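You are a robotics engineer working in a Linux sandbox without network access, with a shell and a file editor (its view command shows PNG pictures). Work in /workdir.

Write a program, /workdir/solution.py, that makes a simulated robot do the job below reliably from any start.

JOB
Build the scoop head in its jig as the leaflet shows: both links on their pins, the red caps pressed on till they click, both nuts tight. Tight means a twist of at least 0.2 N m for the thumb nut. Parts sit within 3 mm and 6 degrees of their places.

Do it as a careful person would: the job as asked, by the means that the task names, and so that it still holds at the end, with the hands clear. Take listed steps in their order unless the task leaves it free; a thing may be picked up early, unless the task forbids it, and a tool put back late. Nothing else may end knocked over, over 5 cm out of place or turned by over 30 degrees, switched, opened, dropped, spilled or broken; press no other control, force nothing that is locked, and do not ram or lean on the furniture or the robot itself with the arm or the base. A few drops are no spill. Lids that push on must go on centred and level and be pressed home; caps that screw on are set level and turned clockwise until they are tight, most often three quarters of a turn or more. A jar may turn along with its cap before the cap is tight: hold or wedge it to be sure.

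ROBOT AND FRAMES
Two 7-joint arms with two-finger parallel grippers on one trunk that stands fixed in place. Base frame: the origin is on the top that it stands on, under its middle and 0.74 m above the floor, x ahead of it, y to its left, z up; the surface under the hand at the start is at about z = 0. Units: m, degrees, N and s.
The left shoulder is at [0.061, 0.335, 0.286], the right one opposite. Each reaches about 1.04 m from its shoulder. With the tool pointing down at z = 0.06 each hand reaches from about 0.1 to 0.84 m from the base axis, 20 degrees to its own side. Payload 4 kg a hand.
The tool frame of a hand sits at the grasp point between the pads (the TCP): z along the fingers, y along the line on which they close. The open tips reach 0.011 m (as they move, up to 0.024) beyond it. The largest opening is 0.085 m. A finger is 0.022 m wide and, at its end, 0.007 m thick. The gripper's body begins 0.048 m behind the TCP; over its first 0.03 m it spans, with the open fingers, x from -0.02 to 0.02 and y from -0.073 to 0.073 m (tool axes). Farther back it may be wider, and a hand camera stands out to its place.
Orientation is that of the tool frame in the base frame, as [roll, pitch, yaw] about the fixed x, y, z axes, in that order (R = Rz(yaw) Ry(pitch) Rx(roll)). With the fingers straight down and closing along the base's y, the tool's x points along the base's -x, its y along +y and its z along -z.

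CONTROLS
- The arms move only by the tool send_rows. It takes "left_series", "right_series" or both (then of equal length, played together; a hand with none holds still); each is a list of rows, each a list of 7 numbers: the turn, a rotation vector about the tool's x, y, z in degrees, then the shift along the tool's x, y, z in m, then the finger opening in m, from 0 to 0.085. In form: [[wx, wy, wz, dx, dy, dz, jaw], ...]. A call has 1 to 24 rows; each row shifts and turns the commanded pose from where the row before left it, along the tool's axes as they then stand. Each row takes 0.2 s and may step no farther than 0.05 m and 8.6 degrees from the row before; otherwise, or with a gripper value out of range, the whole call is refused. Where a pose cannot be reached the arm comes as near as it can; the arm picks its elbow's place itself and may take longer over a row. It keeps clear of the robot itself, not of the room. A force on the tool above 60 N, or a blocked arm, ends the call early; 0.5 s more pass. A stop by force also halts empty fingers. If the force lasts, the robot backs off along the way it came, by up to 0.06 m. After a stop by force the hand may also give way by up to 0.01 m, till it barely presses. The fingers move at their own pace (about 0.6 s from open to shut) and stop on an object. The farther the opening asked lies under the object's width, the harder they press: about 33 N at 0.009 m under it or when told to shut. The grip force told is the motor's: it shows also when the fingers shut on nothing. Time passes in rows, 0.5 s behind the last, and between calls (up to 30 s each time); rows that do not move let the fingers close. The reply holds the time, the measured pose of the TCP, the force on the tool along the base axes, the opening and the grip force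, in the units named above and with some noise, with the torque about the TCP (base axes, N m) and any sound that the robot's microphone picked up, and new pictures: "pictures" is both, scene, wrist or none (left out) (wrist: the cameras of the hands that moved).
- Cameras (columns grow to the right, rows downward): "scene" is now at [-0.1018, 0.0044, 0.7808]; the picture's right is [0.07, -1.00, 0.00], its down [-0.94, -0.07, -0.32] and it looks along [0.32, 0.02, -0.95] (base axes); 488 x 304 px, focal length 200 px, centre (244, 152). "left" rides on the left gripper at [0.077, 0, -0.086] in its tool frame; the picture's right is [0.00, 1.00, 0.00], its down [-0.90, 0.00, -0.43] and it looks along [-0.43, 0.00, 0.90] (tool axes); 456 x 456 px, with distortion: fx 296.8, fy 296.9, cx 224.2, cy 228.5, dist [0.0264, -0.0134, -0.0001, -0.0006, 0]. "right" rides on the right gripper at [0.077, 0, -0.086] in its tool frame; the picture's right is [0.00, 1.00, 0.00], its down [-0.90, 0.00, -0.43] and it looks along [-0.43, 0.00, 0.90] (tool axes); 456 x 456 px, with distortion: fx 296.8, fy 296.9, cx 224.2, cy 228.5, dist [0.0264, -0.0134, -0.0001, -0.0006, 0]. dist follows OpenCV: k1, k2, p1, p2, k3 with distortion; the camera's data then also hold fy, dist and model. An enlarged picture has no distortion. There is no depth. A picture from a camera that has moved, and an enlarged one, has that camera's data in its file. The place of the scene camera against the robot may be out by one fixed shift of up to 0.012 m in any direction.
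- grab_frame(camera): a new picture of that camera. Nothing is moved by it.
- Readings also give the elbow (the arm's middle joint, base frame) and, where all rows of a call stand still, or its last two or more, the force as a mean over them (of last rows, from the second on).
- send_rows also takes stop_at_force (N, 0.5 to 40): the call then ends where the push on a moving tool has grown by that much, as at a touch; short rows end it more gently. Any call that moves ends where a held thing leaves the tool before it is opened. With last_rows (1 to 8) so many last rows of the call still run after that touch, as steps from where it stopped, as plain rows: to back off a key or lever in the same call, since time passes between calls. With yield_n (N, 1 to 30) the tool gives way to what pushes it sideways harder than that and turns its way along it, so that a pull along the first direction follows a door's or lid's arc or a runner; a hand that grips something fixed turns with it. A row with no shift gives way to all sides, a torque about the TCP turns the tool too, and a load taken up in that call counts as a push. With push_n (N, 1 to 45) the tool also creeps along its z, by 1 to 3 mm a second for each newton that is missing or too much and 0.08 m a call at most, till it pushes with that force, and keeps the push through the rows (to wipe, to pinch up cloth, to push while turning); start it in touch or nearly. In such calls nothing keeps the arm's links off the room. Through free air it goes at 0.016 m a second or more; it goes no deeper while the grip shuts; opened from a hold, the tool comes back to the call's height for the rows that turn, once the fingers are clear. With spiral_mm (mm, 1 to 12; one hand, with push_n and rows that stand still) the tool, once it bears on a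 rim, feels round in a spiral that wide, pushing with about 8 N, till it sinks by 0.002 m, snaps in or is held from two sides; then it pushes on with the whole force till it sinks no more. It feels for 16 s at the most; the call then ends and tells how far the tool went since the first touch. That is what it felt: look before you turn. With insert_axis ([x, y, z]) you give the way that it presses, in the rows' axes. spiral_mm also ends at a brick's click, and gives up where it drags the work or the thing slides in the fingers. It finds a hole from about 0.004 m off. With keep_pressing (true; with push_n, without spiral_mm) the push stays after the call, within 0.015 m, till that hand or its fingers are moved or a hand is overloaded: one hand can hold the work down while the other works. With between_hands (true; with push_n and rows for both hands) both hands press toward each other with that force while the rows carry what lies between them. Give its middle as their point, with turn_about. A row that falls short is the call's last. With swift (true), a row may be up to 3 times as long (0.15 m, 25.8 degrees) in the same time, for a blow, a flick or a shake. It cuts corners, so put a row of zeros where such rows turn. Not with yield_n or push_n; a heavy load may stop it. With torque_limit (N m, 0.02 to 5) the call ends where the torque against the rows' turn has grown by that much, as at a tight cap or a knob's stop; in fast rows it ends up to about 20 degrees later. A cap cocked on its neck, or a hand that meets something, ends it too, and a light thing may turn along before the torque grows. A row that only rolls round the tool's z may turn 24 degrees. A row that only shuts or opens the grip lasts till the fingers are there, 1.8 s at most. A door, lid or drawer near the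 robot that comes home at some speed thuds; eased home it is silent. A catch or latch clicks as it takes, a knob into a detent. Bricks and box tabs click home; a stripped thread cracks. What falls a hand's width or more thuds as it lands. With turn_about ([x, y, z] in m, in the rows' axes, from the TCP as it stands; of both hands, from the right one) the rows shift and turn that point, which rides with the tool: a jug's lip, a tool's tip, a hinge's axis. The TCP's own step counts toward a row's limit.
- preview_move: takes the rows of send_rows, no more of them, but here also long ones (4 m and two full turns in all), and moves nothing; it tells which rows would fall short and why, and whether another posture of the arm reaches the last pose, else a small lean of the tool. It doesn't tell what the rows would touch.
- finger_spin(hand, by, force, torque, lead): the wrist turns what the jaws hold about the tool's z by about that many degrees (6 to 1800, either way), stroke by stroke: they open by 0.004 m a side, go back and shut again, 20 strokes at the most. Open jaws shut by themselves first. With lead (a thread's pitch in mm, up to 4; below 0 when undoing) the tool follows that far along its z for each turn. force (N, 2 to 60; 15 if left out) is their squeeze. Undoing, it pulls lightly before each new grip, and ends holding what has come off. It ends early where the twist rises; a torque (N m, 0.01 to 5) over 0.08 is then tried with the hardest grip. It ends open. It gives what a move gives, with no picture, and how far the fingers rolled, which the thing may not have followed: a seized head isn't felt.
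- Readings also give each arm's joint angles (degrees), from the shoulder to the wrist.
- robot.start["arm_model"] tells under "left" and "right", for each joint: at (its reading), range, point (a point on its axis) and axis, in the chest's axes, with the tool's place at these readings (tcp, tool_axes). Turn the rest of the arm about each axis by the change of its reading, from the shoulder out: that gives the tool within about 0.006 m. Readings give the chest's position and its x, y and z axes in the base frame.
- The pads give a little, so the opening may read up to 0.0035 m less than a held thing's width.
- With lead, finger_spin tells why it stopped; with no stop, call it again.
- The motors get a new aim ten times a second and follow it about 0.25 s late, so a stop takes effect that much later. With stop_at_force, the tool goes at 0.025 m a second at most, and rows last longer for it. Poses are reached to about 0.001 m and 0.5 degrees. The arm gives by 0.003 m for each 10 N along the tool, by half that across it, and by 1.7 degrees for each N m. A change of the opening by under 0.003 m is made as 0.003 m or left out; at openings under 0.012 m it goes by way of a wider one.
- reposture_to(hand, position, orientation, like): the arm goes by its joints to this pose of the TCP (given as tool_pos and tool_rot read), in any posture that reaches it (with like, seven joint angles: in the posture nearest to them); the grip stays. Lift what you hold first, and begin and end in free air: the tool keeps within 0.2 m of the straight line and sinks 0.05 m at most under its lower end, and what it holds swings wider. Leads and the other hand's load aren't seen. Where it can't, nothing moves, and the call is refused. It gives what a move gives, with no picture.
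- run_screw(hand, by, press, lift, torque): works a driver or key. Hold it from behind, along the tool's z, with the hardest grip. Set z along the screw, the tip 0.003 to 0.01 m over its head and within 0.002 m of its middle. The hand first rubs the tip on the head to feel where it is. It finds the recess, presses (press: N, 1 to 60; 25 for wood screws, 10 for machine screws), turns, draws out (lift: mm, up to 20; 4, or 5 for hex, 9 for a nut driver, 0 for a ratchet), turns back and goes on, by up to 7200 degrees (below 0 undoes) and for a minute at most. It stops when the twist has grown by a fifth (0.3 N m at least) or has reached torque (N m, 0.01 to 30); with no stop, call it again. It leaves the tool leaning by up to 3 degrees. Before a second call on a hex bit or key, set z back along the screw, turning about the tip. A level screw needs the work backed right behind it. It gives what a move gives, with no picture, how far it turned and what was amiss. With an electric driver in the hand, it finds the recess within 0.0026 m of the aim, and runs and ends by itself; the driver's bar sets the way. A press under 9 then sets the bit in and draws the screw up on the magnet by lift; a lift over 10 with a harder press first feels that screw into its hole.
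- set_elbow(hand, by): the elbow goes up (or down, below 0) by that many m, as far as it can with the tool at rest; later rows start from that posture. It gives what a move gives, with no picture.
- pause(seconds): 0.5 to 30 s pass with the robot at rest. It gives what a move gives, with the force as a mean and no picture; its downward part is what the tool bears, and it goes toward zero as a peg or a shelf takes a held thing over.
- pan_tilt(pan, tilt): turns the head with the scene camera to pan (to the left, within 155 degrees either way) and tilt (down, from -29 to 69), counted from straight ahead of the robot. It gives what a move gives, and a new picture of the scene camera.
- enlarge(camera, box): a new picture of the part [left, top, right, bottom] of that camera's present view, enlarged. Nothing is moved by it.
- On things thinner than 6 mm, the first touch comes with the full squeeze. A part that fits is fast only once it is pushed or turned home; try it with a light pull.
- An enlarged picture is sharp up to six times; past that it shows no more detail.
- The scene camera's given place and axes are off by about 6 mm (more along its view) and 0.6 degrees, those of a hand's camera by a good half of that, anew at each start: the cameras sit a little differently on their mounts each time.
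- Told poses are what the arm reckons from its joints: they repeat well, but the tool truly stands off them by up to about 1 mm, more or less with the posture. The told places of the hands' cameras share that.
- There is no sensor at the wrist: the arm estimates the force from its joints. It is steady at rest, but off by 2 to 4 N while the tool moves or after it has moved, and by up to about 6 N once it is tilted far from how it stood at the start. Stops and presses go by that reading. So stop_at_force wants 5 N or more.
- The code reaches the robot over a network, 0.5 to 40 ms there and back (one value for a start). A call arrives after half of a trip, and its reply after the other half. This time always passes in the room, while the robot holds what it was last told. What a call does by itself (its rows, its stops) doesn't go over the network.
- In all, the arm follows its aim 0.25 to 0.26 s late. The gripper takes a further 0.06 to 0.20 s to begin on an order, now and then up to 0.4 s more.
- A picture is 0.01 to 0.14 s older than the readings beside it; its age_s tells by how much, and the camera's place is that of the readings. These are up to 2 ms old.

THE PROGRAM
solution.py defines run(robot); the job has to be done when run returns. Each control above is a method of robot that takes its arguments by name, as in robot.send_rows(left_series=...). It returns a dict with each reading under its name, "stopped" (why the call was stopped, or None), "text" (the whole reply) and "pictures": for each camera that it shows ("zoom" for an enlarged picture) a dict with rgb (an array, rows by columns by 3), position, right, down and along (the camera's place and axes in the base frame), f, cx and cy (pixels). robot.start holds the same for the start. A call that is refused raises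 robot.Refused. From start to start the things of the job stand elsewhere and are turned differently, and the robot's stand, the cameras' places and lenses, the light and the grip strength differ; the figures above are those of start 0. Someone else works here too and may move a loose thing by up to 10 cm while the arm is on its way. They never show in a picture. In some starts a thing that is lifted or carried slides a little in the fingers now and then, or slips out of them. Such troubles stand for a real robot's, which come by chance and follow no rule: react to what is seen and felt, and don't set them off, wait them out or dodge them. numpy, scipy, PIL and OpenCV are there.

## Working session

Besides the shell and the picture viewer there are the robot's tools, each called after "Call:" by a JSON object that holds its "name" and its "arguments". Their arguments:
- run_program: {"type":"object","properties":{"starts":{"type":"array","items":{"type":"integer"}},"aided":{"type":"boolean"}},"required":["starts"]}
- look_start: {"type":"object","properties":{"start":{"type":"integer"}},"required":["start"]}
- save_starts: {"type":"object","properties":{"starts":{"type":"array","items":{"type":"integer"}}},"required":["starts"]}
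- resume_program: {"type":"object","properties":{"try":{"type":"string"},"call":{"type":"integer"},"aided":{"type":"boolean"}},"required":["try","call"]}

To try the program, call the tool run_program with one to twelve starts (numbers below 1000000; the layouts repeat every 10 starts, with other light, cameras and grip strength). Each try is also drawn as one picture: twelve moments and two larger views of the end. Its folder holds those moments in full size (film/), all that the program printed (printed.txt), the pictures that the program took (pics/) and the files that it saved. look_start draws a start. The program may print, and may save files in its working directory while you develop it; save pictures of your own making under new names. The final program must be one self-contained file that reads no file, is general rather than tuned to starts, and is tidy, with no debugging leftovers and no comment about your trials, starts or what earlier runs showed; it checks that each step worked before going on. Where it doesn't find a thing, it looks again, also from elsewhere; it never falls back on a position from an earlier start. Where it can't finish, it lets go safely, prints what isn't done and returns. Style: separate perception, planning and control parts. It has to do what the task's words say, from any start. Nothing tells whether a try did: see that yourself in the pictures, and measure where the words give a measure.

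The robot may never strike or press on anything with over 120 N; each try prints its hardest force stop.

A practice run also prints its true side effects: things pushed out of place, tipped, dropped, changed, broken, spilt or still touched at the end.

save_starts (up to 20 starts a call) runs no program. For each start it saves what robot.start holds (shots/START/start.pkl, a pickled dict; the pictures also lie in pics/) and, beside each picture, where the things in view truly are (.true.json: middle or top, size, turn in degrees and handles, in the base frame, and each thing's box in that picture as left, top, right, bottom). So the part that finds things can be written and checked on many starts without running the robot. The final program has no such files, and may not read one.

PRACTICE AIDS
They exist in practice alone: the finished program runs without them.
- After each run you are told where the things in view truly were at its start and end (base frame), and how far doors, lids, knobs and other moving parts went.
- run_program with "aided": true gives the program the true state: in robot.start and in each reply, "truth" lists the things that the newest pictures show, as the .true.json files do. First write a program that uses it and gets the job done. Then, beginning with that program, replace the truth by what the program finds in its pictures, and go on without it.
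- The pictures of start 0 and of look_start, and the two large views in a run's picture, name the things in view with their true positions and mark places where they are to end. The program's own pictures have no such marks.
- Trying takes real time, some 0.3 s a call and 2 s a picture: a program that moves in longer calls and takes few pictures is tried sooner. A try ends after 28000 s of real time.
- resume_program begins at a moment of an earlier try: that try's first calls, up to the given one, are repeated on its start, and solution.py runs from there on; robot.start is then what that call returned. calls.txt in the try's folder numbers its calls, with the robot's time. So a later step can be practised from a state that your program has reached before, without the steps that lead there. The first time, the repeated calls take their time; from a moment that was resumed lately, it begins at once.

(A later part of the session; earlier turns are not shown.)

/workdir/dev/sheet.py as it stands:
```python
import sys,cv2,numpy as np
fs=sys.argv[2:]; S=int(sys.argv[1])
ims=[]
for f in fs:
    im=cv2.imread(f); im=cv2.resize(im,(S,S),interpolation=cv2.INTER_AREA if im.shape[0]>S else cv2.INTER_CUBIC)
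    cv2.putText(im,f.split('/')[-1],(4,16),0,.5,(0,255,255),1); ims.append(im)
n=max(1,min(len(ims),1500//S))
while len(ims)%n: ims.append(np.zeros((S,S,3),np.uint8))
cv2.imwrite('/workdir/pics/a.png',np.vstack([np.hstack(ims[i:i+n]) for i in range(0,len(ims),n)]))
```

Call:
{"name": "run_program", "arguments": {"starts": [90,91,92,93,94,95,96,97,98,99]}}

```text
start 90: the program ran to its end; ended at 1193 s after 688 calls; force stops 0; side effects: none; picture: runs/046_start90/film.png
truly, at the start (base frame, m): scoop jaw middle [0.278, 0.311, 0.029], turned -98.0 degrees; bush middle [0.201, 0.362, 0.01], turned 47.0 degrees; scoop jaw middle [0.003, -0.108, 0.029], turned -117.0 degrees; link middle [0.212, -0.262, 0.019], turned -94.0 degrees; slider middle [0.367, 0.056, 0.009], turned -160.0 degrees; cover plate middle [0.258, -0.123, 0.004], turned -117.0 degrees; pin cap middle [0.336, 0.169, 0.007], turned -156.0 degrees; thumb nut middle [0.394, 0.396, 0.009], turned -18.0 degrees; pin cap middle [0.236, -0.092, 0.015], turned 13.0 degrees; thumb nut middle [0.413, -0.381, 0.009], turned -111.0 degrees; scoop leaflet middle [0.559, 0.092, 0.133], turned -94.0 degrees; parts board middle [0.181, 0.483, 0.009], turned -70.0 degrees
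truly, at the end (base frame, m): scoop jaw middle [0.204, 0.033, 0.051], turned 0.0 degrees; bush middle [0.227, 0.2, 0.061], turned 70.0 degrees; link middle [0.204, 0.086, 0.066], turned -110.0 degrees; scoop jaw middle [0.25, 0.033, 0.051], turned 0.0 degrees; link middle [0.252, 0.086, 0.066], turned -70.0 degrees; slider middle [0.227, 0.17, 0.061], turned 0.0 degrees; cover plate middle [0.227, 0.141, 0.075], turned 0.0 degrees; pin cap middle [0.263, 0.053, 0.078], turned 130.0 degrees; thumb nut middle [0.227, 0.2, 0.088], turned -108.0 degrees; pin cap middle [0.191, 0.054, 0.078], turned 28.0 degrees; thumb nut middle [0.227, 0.15, 0.088], turned 163.0 degrees; scoop leaflet middle [0.559, 0.092, 0.133], turned -94.0 degrees; parts board middle [0.269, -0.265, 0.009], turned -94.0 degrees; parts board middle [0.181, 0.483, 0.009], turned -70.0 degrees
slider: the slider does not lie as it did
left link: the link slipped out
The scoop head is built.
calls 688 real 1521 sim 1193.2

start 91: the program ran to its end; ended at 1412 s after 817 calls; force stops 0; side effects: none; picture: runs/046_start91/film.png
truly, at the start (base frame, m): scoop jaw middle [0.166, 0.031, 0.029], turned -156.0 degrees; link middle [0.278, 0.171, 0.019], turned -93.0 degrees; scoop jaw middle [0.372, -0.411, 0.029], turned -93.0 degrees; bush middle [0.337, -0.637, 0.018], turned -8.0 degrees; link middle [0.215, -0.586, 0.019], turned -91.0 degrees; slider middle [0.343, 0.007, 0.009], turned -2.0 degrees; cover plate middle [0.187, -0.446, 0.004], turned -65.0 degrees; thumb nut middle [0.291, 0.048, 0.009], turned 79.0 degrees; pin cap middle [0.139, -0.594, 0.007], turned 149.0 degrees; thumb nut middle [0.131, -0.522, 0.009], turned -133.0 degrees; parts board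 middle [0.272, -0.587, 0.009], turned -91.0 degrees; scoop leaflet middle [0.554, -0.211, 0.133], turned -93.0 degrees; parts board middle [0.335, 0.168, 0.009], turned -93.0 degrees
truly, at the end (base frame, m): scoop jaw middle [0.205, -0.267, 0.051], turned 2.0 degrees; link middle [0.251, -0.213, 0.066], turned -69.0 degrees; scoop jaw middle [0.251, -0.267, 0.051], turned 1.0 degrees; link middle [0.203, -0.214, 0.066], turned -110.0 degrees; slider middle [0.227, -0.13, 0.061], turned 0.0 degrees; cover plate middle [0.227, -0.158, 0.075], turned 0.0 degrees; thumb nut middle [0.227, -0.15, 0.088], turned -31.0 degrees; pin cap middle [0.191, -0.247, 0.078], turned -136.0 degrees; thumb nut middle [0.227, -0.1, 0.088], turned 22.0 degrees; scoop leaflet middle [0.554, -0.211, 0.133], turned -93.0 degrees; parts board middle [0.335, 0.168, 0.009], turned -93.0 degrees; parts board middle [0.272, -0.587, 0.009], turned -91.0 degrees
back bush: the bush slipped out
cover: the cover slipped out
The scoop head is built.
calls 817 real 1864 sim 1411.8

start 92: the program ran to its end; ended at 1207 s after 673 calls; force stops 0; side effects: none; picture: runs/046_start92/film.png
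truly, at the start (base frame, m): scoop jaw middle [0.369, 0.064, 0.029], turned -102.0 degrees; bush middle [0.281, 0.421, 0.01], turned 164.0 degrees; link middle [0.45, 0.474, 0.019], turned -113.0 degrees; scoop jaw middle [0.278, -0.036, 0.029], turned -78.0 degrees; slider middle [0.201, 0.324, 0.009], turned -14.0 degrees; cover plate middle [0.11, -0.079, 0.004], turned -166.0 degrees; pin cap middle [0.483, 0.167, 0.007], turned -125.0 degrees; thumb nut middle [0.466, 0.231, 0.009], turned -167.0 degrees; thumb nut middle [0.269, -0.209, 0.009], turned 109.0 degrees; scoop leaflet middle [0.514, -0.047, 0.133], turned -131.0 degrees; parts board middle [0.502, 0.452, 0.009], turned -113.0 degrees
truly, at the end (base frame, m): scoop jaw middle [0.167, 0.093, 0.051], turned -47.0 degrees; bush middle [0.302, 0.193, 0.061], turned 120.0 degrees; link middle [0.239, 0.096, 0.066], turned -114.0 degrees; scoop jaw middle [0.201, 0.058, 0.051], turned -45.0 degrees; link middle [0.204, 0.131, 0.066], turned 24.0 degrees; slider middle [0.281, 0.172, 0.061], turned -45.0 degrees; cover plate middle [0.261, 0.151, 0.075], turned -45.0 degrees; pin cap middle [0.224, 0.064, 0.078], turned -110.0 degrees; thumb nut middle [0.267, 0.158, 0.088], turned 28.0 degrees; pin cap middle [0.173, 0.116, 0.078], turned 133.0 degrees; thumb nut middle [0.302, 0.193, 0.088], turned -32.0 degrees; safety goggles middle [0.16, -0.465, 0.037], turned -150.0 degrees; scoop leaflet middle [0.514, -0.047, 0.133], turned -131.0 degrees; parts board middle [0.502, 0.452, 0.009], turned -113.0 degrees
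The scoop head is built.
calls 673 real 1512 sim 1207.3

start 93: the program ran to its end; ended at 1453 s after 888 calls; force stops 0; side effects: none; picture: runs/046_start93/film.png
truly, at the start (base frame, m): scoop jaw middle [0.269, -0.201, 0.029], turned 71.0 degrees; link middle [0.07, -0.224, 0.019], turned 4.0 degrees; scoop jaw middle [0.571, -0.206, 0.029], turned 73.0 degrees; bush middle [0.913, -0.175, 0.01], turned 119.0 degrees; link middle [0.8, -0.159, 0.019], turned 3.0 degrees; slider middle [0.053, 0.182, 0.009], turned -109.0 degrees; cover plate middle [0.554, 0.072, 0.004], turned -82.0 degrees; thumb nut middle [0.147, -0.186, 0.013], turned -91.0 degrees; pin cap middle [0.749, 0.018, 0.007], turned -41.0 degrees; thumb nut middle [0.662, 0.052, 0.009], turned 161.0 degrees; scoop leaflet middle [0.436, 0.238, 0.133], turned -1.0 degrees; parts board middle [0.797, -0.102, 0.009], turned 3.0 degrees
truly, at the end (base frame, m): scoop jaw middle [0.467, -0.096, 0.051], turned 90.0 degrees; link middle [0.413, -0.049, 0.066], turned -160.0 degrees; scoop jaw middle [0.467, -0.05, 0.051], turned 89.0 degrees; link middle [0.413, -0.097, 0.066], turned 160.0 degrees; slider middle [0.329, -0.073, 0.061], turned 91.0 degrees; cover plate middle [0.359, -0.073, 0.075], turned 90.0 degrees; pin cap middle [0.446, -0.037, 0.078], turned -43.0 degrees; thumb nut middle [0.35, -0.073, 0.088], turned -176.0 degrees; pin cap middle [0.446, -0.109, 0.078], turned 56.0 degrees; thumb nut middle [0.3, -0.073, 0.088], turned -127.0 degrees; scoop leaflet middle [0.436, 0.238, 0.133], turned -1.0 degrees; parts board middle [0.066, -0.167, 0.009], turned 4.0 degrees
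back bush: the bush slipped out
left link: the link met something on its way down
right link: the link slipped out
right cap: the cap slipped out
back nut: the nut is not where it seemed to be
The scoop head is built.
calls 888 real 1898 sim 1453.0

start 94: the program ran to its end; ended at 1193 s after 668 calls; force stops 0; side effects: none; picture: runs/046_start94/film.png
truly, at the start (base frame, m): scoop jaw middle [0.112, 0.07, 0.029], turned -9.0 degrees; bush middle [0.36, 0.099, 0.01], turned -44.0 degrees; link middle [0.186, 0.291, 0.019], turned -85.0 degrees; scoop jaw middle [0.246, -0.319, 0.029], turned 84.0 degrees; slider middle [0.201, 0.168, 0.009], turned -100.0 degrees; cover plate middle [0.351, -0.182, 0.004], turned 10.0 degrees; pin cap middle [0.305, 0.088, 0.007], turned -5.0 degrees; thumb nut middle [0.312, 0.267, 0.017], turned 102.0 degrees; scoop leaflet middle [0.526, 0.019, 0.133], turned -82.0 degrees; parts board middle [0.243, 0.297, 0.009], turned -85.0 degrees; insulating tape middle [0.622, 0.345, 0.01], turned -90.0 degrees
truly, at the end (base frame, m): scoop jaw middle [0.203, -0.167, 0.051], turned -1.0 degrees; bush middle [0.227, -0.05, 0.061], turned -27.0 degrees; link middle [0.252, -0.113, 0.066], turned 110.0 degrees; scoop jaw middle [0.251, -0.167, 0.051], turned 0.0 degrees; link middle [0.203, -0.113, 0.066], turned -112.0 degrees; slider middle [0.228, -0.029, 0.061], turned 0.0 degrees; cover plate middle [0.227, -0.059, 0.075], turned -1.0 degrees; pin cap middle [0.263, -0.146, 0.078], turned -35.0 degrees; thumb nut middle [0.227, -0.05, 0.088], turned 28.0 degrees; pin cap middle [0.19, -0.146, 0.078], turned -20.0 degrees; thumb nut middle [0.227, 0.0, 0.088], turned -173.0 degrees; scoop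 leaflet middle [0.526, 0.019, 0.133], turned -82.0 degrees; parts board middle [0.228, -0.515, 0.009], turned -89.0 degrees; parts board middle [0.243, 0.297, 0.009], turned -85.0 degrees; safety goggles middle [0.592, -0.565, 0.037], turned -105.0 degrees
The scoop head is built.
calls 668 real 1541 sim 1193.1

start 95: the program ran to its end; ended at 1523 s after 949 calls; force stops 0; side effects: none; picture: runs/046_start95/film.png
truly, at the start (base frame, m): scoop jaw middle [0.126, 0.122, 0.029], turned -114.0 degrees; link middle [0.309, 0.21, 0.019], turned -110.0 degrees; scoop jaw middle [0.067, -0.501, 0.029], turned -55.0 degrees; slider middle [0.324, 0.009, 0.009], turned -36.0 degrees; cover plate middle [0.257, -0.409, 0.004], turned -107.0 degrees; thumb nut middle [0.391, 0.142, 0.017], turned 73.0 degrees; pin cap middle [0.35, -0.335, 0.007], turned -122.0 degrees; thumb nut middle [0.28, -0.615, 0.017], turned -169.0 degrees; scoop leaflet middle [0.528, -0.14, 0.133], turned -98.0 degrees; safety goggles middle [0.592, -0.665, 0.037], turned -105.0 degrees; parts board middle [0.272, -0.617, 0.009], turned -84.0 degrees; parts board middle [0.362, 0.19, 0.009], turned -110.0 degrees
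truly, at the end (base frame, m): scoop jaw middle [0.203, -0.267, 0.051], turned -1.0 degrees; link middle [0.251, -0.213, 0.066], turned -70.0 degrees; scoop jaw middle [0.25, -0.267, 0.051], turned 1.0 degrees; link middle [0.203, -0.213, 0.066], turned -110.0 degrees; slider middle [0.227, -0.129, 0.061], turned 0.0 degrees; cover plate middle [0.227, -0.159, 0.075], turned 0.0 degrees; pin cap middle [0.191, -0.246, 0.078], turned -16.0 degrees; thumb nut middle [0.227, -0.15, 0.088], turned 113.0 degrees; pin cap middle [0.263, -0.246, 0.078], turned -122.0 degrees; thumb nut middle [0.227, -0.1, 0.088], turned -154.0 degrees; parts board middle [0.362, 0.19, 0.009], turned -110.0 degrees; scoop leaflet middle [0.528, -0.14, 0.133], turned -98.0 degrees; insulating tape middle [0.622, 0.245, 0.01], turned -90.0 degrees; roller middle [0.338, 0.685, 0.021], turned -90.0 degrees; roller middle [0.384, 0.685, 0.021], turned -90.0 degrees; roller cradle middle [0.315, 0.685, 0.012], turned -90.0 degrees
slider: no way was found to take the nut
slider: no way was found to take the nut
slider: no way was found to take the nut
right link: the fingers met something at the link
right cap: the cap does not lie as it did
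cover: the cover shifted in the fingers
cover: the fingers met something at the cover
cover: the fingers met something at the cover
cover: the fingers did not get the cover
The scoop head is built.
calls 949 real 1974 sim 1522.5

start 96: the program ran to its end; ended at 1077 s after 620 calls; force stops 0; side effects: none; picture: runs/046_start96/film.png
truly, at the start (base frame, m): scoop jaw middle [0.193, -0.293, 0.029], turned -15.0 degrees; link middle [0.09, 0.097, 0.019], turned -42.0 degrees; scoop jaw middle [0.337, -0.377, 0.029], turned 138.0 degrees; bush middle [0.439, -0.309, 0.01], turned -180.0 degrees; link middle [0.52, -0.532, 0.019], turned -75.0 degrees; slider middle [0.096, -0.098, 0.009], turned -3.0 degrees; cover plate middle [0.481, -0.352, 0.004], turned -41.0 degrees; thumb nut middle [0.174, 0.031, 0.009], turned -98.0 degrees; pin cap middle [0.665, -0.251, 0.007], turned -30.0 degrees; thumb nut middle [0.503, -0.342, 0.017], turned 32.0 degrees; scoop leaflet middle [0.553, -0.012, 0.133], turned -34.0 degrees; parts board middle [0.575, -0.517, 0.009], turned -75.0 degrees
truly, at the end (base frame, m): scoop jaw middle [0.334, -0.256, 0.051], turned 47.0 degrees; link middle [0.295, -0.22, 0.066], turned -65.0 degrees; scoop jaw middle [0.366, -0.223, 0.051], turned 46.0 degrees; bush middle [0.232, -0.122, 0.061], turned -135.0 degrees; link middle [0.329, -0.185, 0.066], turned -25.0 degrees; slider middle [0.253, -0.143, 0.061], turned 45.0 degrees; cover plate middle [0.273, -0.163, 0.075], turned 45.0 degrees; pin cap middle [0.36, -0.2, 0.078], turned -45.0 degrees; thumb nut middle [0.267, -0.158, 0.088], turned -158.0 degrees; pin cap middle [0.31, -0.251, 0.078], turned 30.0 degrees; thumb nut middle [0.231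, -0.122, 0.088], turned -116.0 degrees; parts board middle [0.128, 0.139, 0.009], turned -42.0 degrees; insulating tape middle [0.267, 0.401, 0.01], turned -45.0 degrees; scoop leaflet middle [0.553, -0.012, 0.133], turned -34.0 degrees
right jaw: the right jaw does not lie as it did
front nut: the nut is not where it seemed to be
The scoop head is built.
calls 620 real 1357 sim 1077.3

start 97: the program ran to its end; ended at 1296 s after 742 calls; force stops 0; side effects: none; picture: runs/046_start97/film.png
truly, at the start (base frame, m): scoop jaw middle [0.332, 0.041, 0.029], turned -120.0 degrees; bush middle [0.412, 0.033, 0.01], turned 109.0 degrees; link middle [0.197, 0.209, 0.019], turned -76.0 degrees; scoop jaw middle [0.093, -0.572, 0.029], turned 12.0 degrees; slider middle [0.149, 0.033, 0.009], turned -60.0 degrees; cover plate middle [0.367, -0.319, 0.004], turned -175.0 degrees; thumb nut middle [0.062, 0.182, 0.009], turned -118.0 degrees; pin cap middle [0.458, -0.492, 0.007], turned -134.0 degrees; thumb nut middle [0.301, -0.74, 0.009], turned -120.0 degrees; scoop leaflet middle [0.539, -0.148, 0.133], turned -90.0 degrees; safety goggles middle [0.592, -0.665, 0.037], turned -105.0 degrees; parts board middle [0.247, -0.58, 0.009], turned -90.0 degrees
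truly, at the end (base frame, m): scoop jaw middle [0.202, -0.267, 0.051], turned -2.0 degrees; bush middle [0.227, -0.101, 0.061], turned 50.0 degrees; link middle [0.251, -0.214, 0.066], turned -70.0 degrees; scoop jaw middle [0.25, -0.267, 0.051], turned -1.0 degrees; link middle [0.202, -0.213, 0.066], turned -111.0 degrees; slider middle [0.227, -0.13, 0.061], turned 0.0 degrees; cover plate middle [0.226, -0.16, 0.075], turned 0.0 degrees; pin cap middle [0.263, -0.247, 0.078], turned -141.0 degrees; thumb nut middle [0.227, -0.1, 0.088], turned 58.0 degrees; pin cap middle [0.19, -0.246, 0.078], turned -14.0 degrees; thumb nut middle [0.227, -0.15, 0.088], turned 115.0 degrees; scoop leaflet middle [0.539, -0.148, 0.133], turned -90.0 degrees; parts board middle [0.252, 0.223, 0.009], turned -76.0 degrees
The scoop head is built.
calls 742 real 1622 sim 1295.7

start 98: the program ran to its end; ended at 1435 s after 852 calls; force stops 0; side effects: none; picture: runs/046_start98/film.png
truly, at the start (base frame, m): scoop jaw middle [0.04, -0.129, 0.029], turned 23.0 degrees; link middle [0.275, 0.292, 0.019], turned -62.0 degrees; scoop jaw middle [0.191, -0.275, 0.029], turned -100.0 degrees; slider middle [0.338, 0.115, 0.009], turned 80.0 degrees; cover plate middle [0.22, -0.358, 0.004], turned -87.0 degrees; thumb nut middle [0.13, 0.16, 0.009], turned -119.0 degrees; thumb nut middle [0.407, -0.204, 0.009], turned -8.0 degrees; safety goggles middle [0.592, -0.565, 0.037], turned -105.0 degrees; scoop leaflet middle [0.549, -0.17, 0.133], turned -90.0 degrees
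truly, at the end (base frame, m): scoop jaw middle [0.202, -0.167, 0.051], turned -1.0 degrees; link middle [0.25, -0.114, 0.066], turned -69.0 degrees; scoop jaw middle [0.25, -0.167, 0.051], turned -1.0 degrees; link middle [0.202, -0.113, 0.066], turned 70.0 degrees; slider middle [0.227, -0.03, 0.061], turned -1.0 degrees; cover plate middle [0.227, -0.059, 0.075], turned 0.0 degrees; pin cap middle [0.263, -0.147, 0.078], turned 83.0 degrees; thumb nut middle [0.227, -0.05, 0.088], turned -155.0 degrees; pin cap middle [0.19, -0.146, 0.078], turned 18.0 degrees; thumb nut middle [0.227, 0.0, 0.088], turned -106.0 degrees; parts board middle [0.325, 0.319, 0.009], turned -62.0 degrees; insulating tape middle [0.622, 0.345, 0.01], turned -90.0 degrees; scoop leaflet middle [0.549, -0.17, 0.133], turned -90.0 degrees
cover: the cover slipped out
cover: no way was found to take the cover
front nut: the nut does not lie as it did
back nut: the nut does not lie as it did
The scoop head is built.
calls 852 real 1831 sim 1435.3

start 99: the program ran to its end; ended at 1117 s after 636 calls; force stops 0; side effects: none; picture: runs/046_start99/film.png
truly, at the start (base frame, m): scoop jaw middle [0.37, 0.183, 0.029], turned 21.0 degrees; scoop jaw middle [0.112, 0.115, 0.029], turned -170.0 degrees; link middle [0.176, -0.302, 0.019], turned -86.0 degrees; slider middle [0.436, 0.428, 0.009], turned -35.0 degrees; cover plate middle [0.33, -0.065, 0.004], turned -82.0 degrees; pin cap middle [0.325, 0.335, 0.007], turned 81.0 degrees; thumb nut middle [0.226, 0.35, 0.009], turned -146.0 degrees; pin cap middle [0.435, -0.212, 0.007], turned -172.0 degrees; thumb nut middle [0.309, -0.346, 0.017], turned -69.0 degrees; scoop leaflet middle [0.565, 0.1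, 0.133], turned -84.0 degrees; insulating tape middle [0.622, 0.545, 0.01], turned -90.0 degrees; parts board middle [0.234, 0.502, 0.009], turned -79.0 degrees; parts board middle [0.233, -0.298, 0.009], turned -86.0 degrees
truly, at the end (base frame, m): scoop jaw middle [0.204, 0.033, 0.051], turned 1.0 degrees; link middle [0.203, 0.086, 0.066], turned 70.0 degrees; scoop jaw middle [0.25, 0.033, 0.051], turned 0.0 degrees; link middle [0.251, 0.086, 0.066], turned 110.0 degrees; slider middle [0.227, 0.17, 0.061], turned 1.0 degrees; cover plate middle [0.227, 0.141, 0.075], turned 0.0 degrees; pin cap middle [0.191, 0.053, 0.078], turned 21.0 degrees; thumb nut middle [0.227, 0.15, 0.088], turned 173.0 degrees; pin cap middle [0.263, 0.054, 0.078], turned -157.0 degrees; thumb nut middle [0.227, 0.2, 0.088], turned -24.0 degrees; scoop leaflet middle [0.565, 0.1, 0.133], turned -84.0 degrees; parts board middle [0.234, 0.502, 0.009], turned -79.0 degrees; insulating tape middle [0.622, 0.545, 0.01], turned -90.0 degrees
The scoop head is built.
calls 636 real 1425 sim 1116.9
```

```bash
cd /workdir; for s in 90 91 92 93 94 95 96 97 98 99; do echo -n "$s: snaps $(grep -c 'heard: snap' runs/046_start$s/log.txt) wring $(grep WRING runs/046_start$s/log.txt | awk '{print $5}' | tr '\n' ' ') other: "; grep -o 'heard: [a-z ,]*' runs/046_start$s/log.txt | sort | uniq -c | tr '\n' ' '; echo; done; ls runs/046_start91; cat runs/046_start91/printed.txt | head -20
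```

```text
90: snaps 2 wring 0.0 0.0 0.35 0.0 0.0 0.36  other:       2 heard: snap       1 heard: thud stopped in row  
91: snaps 2 wring 0.0 0.0 0.34 0.0 0.0 0.28 0.41  other:       2 heard: snap       1 heard: thud stopped in row  
92: snaps 2 wring 0.0 0.0 0.49 0.0 0.0 0.58  other:       2 heard: snap stopped in row  
93: snaps 2 wring 0.0 0.0 0.37 0.0 0.0 0.41  other:       2 heard: snap       2 heard: thud stopped in row  
94: snaps 2 wring 0.0 0.0 0.0 0.38 0.0 0.0 0.37  other:       2 heard: snap 
95: snaps 2 wring 0.0 0.0 0.27 0.37 0.0 0.0 0.37  other:       2 heard: snap       1 heard: thud stopped in row  
96: snaps 2 wring 0.0 0.0 0.5 0.0 0.0 0.48  other:       1 heard: snap       1 heard: snap stopped in row  
97: snaps 2 wring 0.0 0.0 0.44 0.0 0.0 0.41  other:       2 heard: snap 
98: snaps 2 wring 0.0 0.0 0.39 0.0 0.0 0.35  other:       1 heard: snap       1 heard: snap stopped in row  
99: snaps 2 wring 0.0 0.0 0.46 0.0 0.0 0.22 0.41  other:       2 heard: snap 
calls.txt
film
film.png
log.txt
ov
pics
printed.txt
solution.py
st
back bush: the bush slipped out
cover: the cover slipped out
The scoop head is built.
calls 817 real 1864 sim 1411.8
```

```bash
cd /workdir; grep -n 'STEP\|!!\|heard' runs/046_start95/log.txt | cut -c1-170
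```

```text
3:[16 12s t=0] === STEP left jaw
133:[112 187s t=152] === STEP right jaw
192:[149 234s t=198] === STEP front bush
300:[221 356s t=302] === STEP back bush
382:[272 450s t=367] === STEP slider
395:[276 459s t=370]   !! Trouble no way was found to take the nut
396:[276 459s t=370] === STEP slider
400:[276 464s t=370]   !! Trouble no way was found to take the nut
401:[276 464s t=370] === STEP slider
405:[276 473s t=370]   !! Trouble no way was found to take the nut
415:[295 496s t=390] === STEP slider
470:[324 532s t=424] === STEP left link
533:[355 571s t=456] === STEP right link
560:[371 601s t=480]   !! Trouble the fingers met something at the link
563:[373 604s t=483] === STEP right link
671:[434 711s t=565] === STEP left cap
718:[460 752s t=592]   . send_rows l 4 {'stop_at_force': 12} [ 263.  -246.1   98.4] [-179.9   -0.1  -89.9] w 13.5 F [0.4 2.5 9.7] | left joints allow a turn about the too
735:[466 760s t=597] === STEP right cap
753:[474 785s t=613]   !! Trouble the cap does not lie as it did
756:[476 787s t=616] === STEP right cap
841:[529 884s t=680]   . send_rows l 4 {'stop_at_force': 12} [ 190.5 -246.    97.7] [179.9  -0.5 -90.1] w 14.1 F [-0.9  4.2  9.6] | left joints allow a turn about the too
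858:[535 892s t=686] === STEP cover
886:[552 922s t=711]   . send_rows r 12  [ 410.2 -453.6  138.5] [-179.9   14.9  -90. ] w 16.5 F [1.9 0.8 0.6] | right joints allow a turn about the tool's z of: [160.0, -
887:[552 922s t=711]   !! Trouble the cover shifted in the fingers
891:[553 925s t=713]   !! Trouble the cover slipped out
892:[553 925s t=713] === STEP cover
932:[594 983s t=745]   !! Trouble the fingers met something at the cover
935:[596 985s t=747] === STEP cover
958:[608 1001s t=758]   !! Trouble the fingers met something at the cover
970:[629 1023s t=769] === STEP cover
996:[644 1041s t=787]   !! Trouble the fingers did not get the cover
999:[646 1043s t=789] === STEP cover
1072:[693 1125s t=850] === STEP front nut
1179:[849 1639s t=1230] === STEP back nut
```

View /workdir/runs/046_start91/film.png

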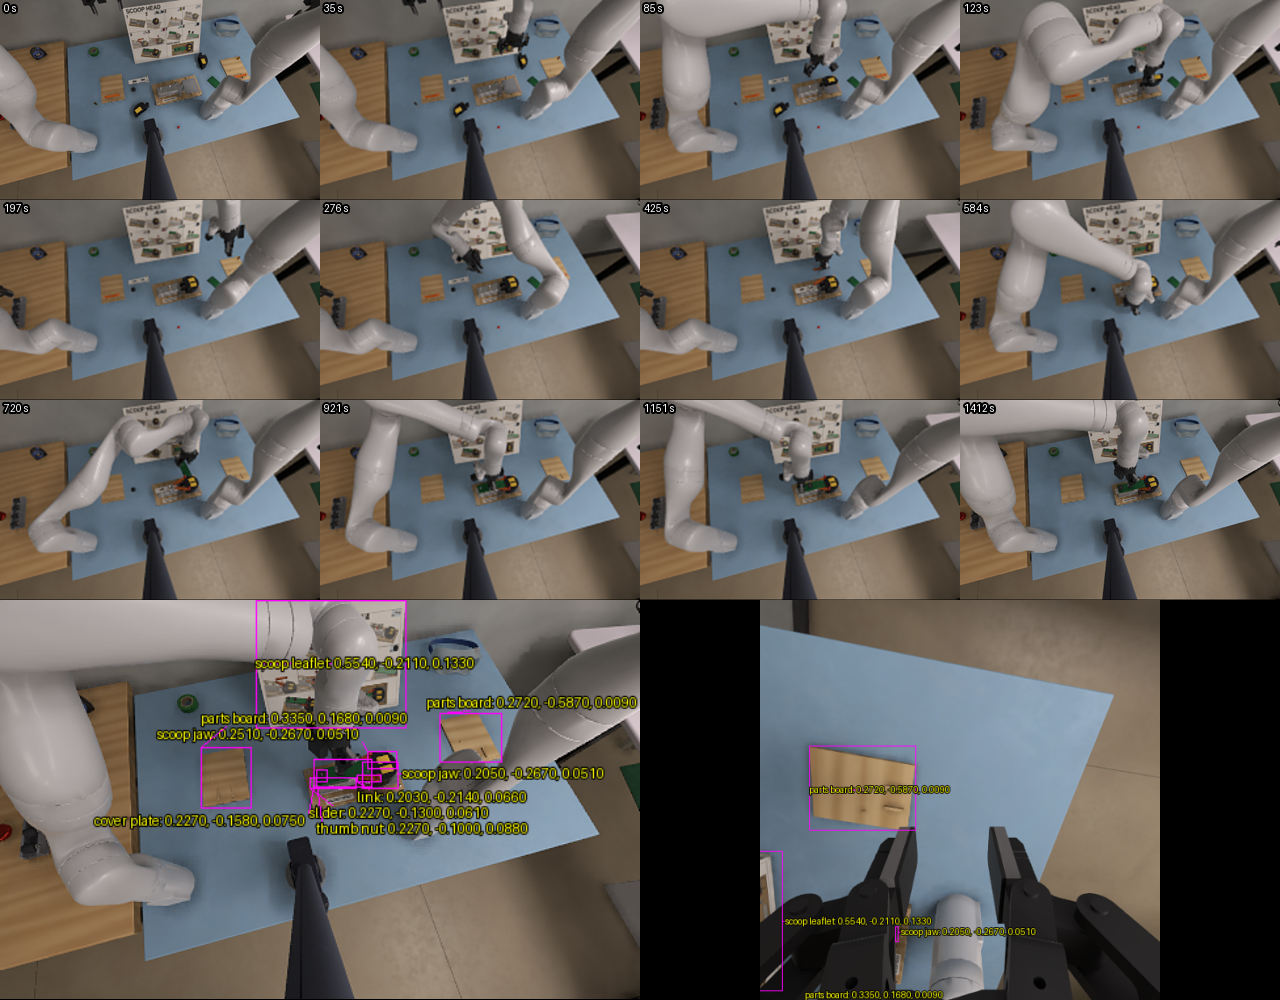

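```bash
cd /workdir; sed -n 382,470p runs/046_start95/log.txt | cut -c1-260 | grep -v '  \. ' | head -60
```

```text
[272 450s t=367] === STEP slider
[272 450s t=367] search jig
[272 450s t=367] search slider
[272 450s t=367] choose  (-49.0,0.0,52.0 yaw 0.0 lean 0.0)
[272 450s t=367]   choose -> left slider at (292.9,-31.7,1.0 yaw -126.2 lean 0.1) grasp (322.4,8.7,26.8 yaw -126.2 lean 179.9) open 38.2 merit 36 direct True onward False rest 0 goal (227.1,-175.6,52.0 yaw -90.0 lean 0.1) 0.1s
[272 450s t=367] calibrate left
[272 450s t=367] look_at_part left 
[275 454s t=370]   update 0.1 s nut 384,140,8; board 262,-620,1; nut 277,-616,7; cap 345,-342,0; nut 466,184,14; link 210,-625,15; nut 383,118,9; cover 257,-410,-1; cap 167,293,-2; board 349,187,2; slider 323,9,1; nut 310,-15,10; link 311,197,15
[276 455s t=370]     fit_loose slider [276] (293.4,-31.9,0.3 yaw -126.1 lean 0.0) d [-0.07  0.12 -0.6   0.01 -0.05  0.01] sup 0.99
[276 455s t=370] search slider
[276 455s t=370] choose  
[276 459s t=370]   !! Trouble no way was found to take the nut
[276 459s t=370] === STEP slider
[276 459s t=370] search jig
[276 459s t=370] search slider
[276 459s t=370] choose  
[276 464s t=370]   !! Trouble no way was found to take the nut
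[276 464s t=370] === STEP slider
[276 464s t=370] search jig
[276 464s t=370] search slider
[276 464s t=370] choose  
[276 473s t=370]   !! Trouble no way was found to take the nut
[276 473s t=370] stand_back
[276 473s t=370] make_way left 
[278 487s t=389]   make_way -> True 14.2s
[278 487s t=389] make_way right 
[279 488s t=390]   make_way -> True 1.3s
[295 496s t=390]   update 0.6 s board 357,188,-4; cover 258,-406,-1; slider 320,9,-1; cap 349,-332,-0; cap 162,285,-1; nut 384,140,8; link 300,206,15
[295 496s t=390] === STEP slider
[295 496s t=390] search jig
[295 496s t=390] search slider
[295 496s t=390] choose  (-49.0,0.0,52.0 yaw 0.0 lean 0.0)
[295 497s t=390]   choose -> left slider at (290.5,-32.7,-1.2 yaw -125.6 lean 0.5) grasp (319.8,8.0,24.3 yaw -125.6 lean 179.5) open 38.2 merit 36 direct True onward False rest 0 goal (227.1,-175.6,52.0 yaw -90.0 lean 0.1) 0.1s
[295 497s t=390] calibrate left
[295 497s t=390] look_at_part left 
[299 502s t=397]   update 0.1 s board 357,188,-4; cover 258,-406,-1; cap 349,-332,-0; cap 162,285,-1; link 300,206,15; slider 323,9,1; nut 391,142,8; nut 305,-11,9
[300 503s t=397]     fit_loose slider [300] (293.4,-31.7,0.6 yaw -126.1 lean 0.0) d [-0.09  0.08 -0.43  0.01 -0.16  0.  ] sup 0.99
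[300 503s t=397] choose  (-49.0,0.0,52.0 yaw 0.0 lean 0.0) left
[300 503s t=397]   choose -> left slider at (293.4,-31.7,0.6 yaw -126.1 lean 0.0) grasp (322.9,8.7,26.5 yaw -126.1 lean 180.0) open 38.2 merit 36 direct True onward False rest 0 goal (227.1,-175.6,52.0 yaw -90.0 lean 0.1) 0.1s
[300 503s t=397] pick left  
[304 507s t=400]     fit_loose slider [304] (293.8,-31.8,0.5 yaw -126.1 lean 0.0) d [-0.14  0.39 -0.09 -0.    0.01 -0.01] sup 0.95
[304 507s t=400]     fit_loose slider [304, 300] (293.6,-31.7,0.8 yaw -126.1 lean 0.0) d [ 0.12 -0.24  0.3   0.   -0.01  0.03] sup 0.89
[309 513s t=407] insert left slider 
[309 513s t=407] aim left slider 
[312 516s t=410] look_at_load left
[313 517s t=410]     fit_held slider [313] (226.9,-175.3,111.7 yaw -90.2 lean 0.1) d [ 0.14  0.15 -0.21 -0.04 -0.04  0.04] sup 0.86
[313 517s t=410]     fit jig [312, 313] (227.0,-224.5,0.1 yaw -90.0 lean 0.1) d [-0.04 -0.01  0.14  0.    0.   -0.03] sup 0.96
[315 520s t=412] slide_on left slider (227.0,-125.9,78.6 yaw -90.0 lean 179.9)
[316 523s t=416] push_forward left slider
[321 529s t=422] seen_in_place left slider
[324 531s t=424]     fit jig [324] (226.9,-224.7,0.1 yaw -90.0 lean 0.1) d [ 0.22 -0.09 -0.03  0.   -0.01 -0.01] sup 0.95
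[324 531s t=424]     fit left jaw [324] (240.8,-224.6,21.4 yaw -89.1 lean 0.1) d [0. 0. 0. 0. 0. 0.] sup 0.0
[324 531s t=424]     fit right jaw [324] (213.1,-224.8,21.4 yaw -90.3 lean 0.1) d [0. 0. 0. 0. 0. 0.] sup 0.0
[324 532s t=424]     fit slider [324] (227.4,-180.9,52.1 yaw -89.9 lean 0.1) d [ 0.16  0.37  0.03 -0.    0.    0.11] sup 0.96
[324 532s t=424]     fit slider [324] (227.4,-180.1,52.1 yaw -89.9 lean 0.1) d [ 2.36  0.36 -0.01 -0.   -0.    0.11] sup 0.82
[324 532s t=424]     fit slider [324] (227.3,-175.1,52.1 yaw -89.9 lean 0.1) d [ 0.37  0.32  0.01 -0.    0.    0.09] sup 0.67
[324 532s t=424]     fit slider [324] (227.3,-171.9,52.1 yaw -90.0 lean 0.1) d [ 0.16  0.29  0.01 -0.    0.    0.06] sup 0.66
[324 532s t=424]     fit slider [324] (227.3,-169.1,52.1 yaw -90.0 lean 0.1) d [ 0.29  0.27  0.01 -0.    0.    0.04] sup 0.66
[324 532s t=424]     fit slider [324] (227.4,-181.0,52.5 yaw -89.8 lean 0.1) d [ 0.02  0.07  0.33 -0.01  0.    0.07] sup 0.96
[324 532s t=424]   seen_in_place -> True 3.0s
```

```bash
cd /workdir; ls runs/046_start91/ov | tail -8; python3 dev/sheet.py 640 runs/046_start95/ov/0275_scene.png runs/046_start95/ov/0299_scene.png $(ls runs/046_start91/ov/*cap.png | tail -2)
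```

```text
0813_left_jaw.png
0813_right_jaw.png
0813_slider.png
0816_cover.png
0816_jig.png
0816_left_jaw.png
0816_right_jaw.png
0816_slider.png
```

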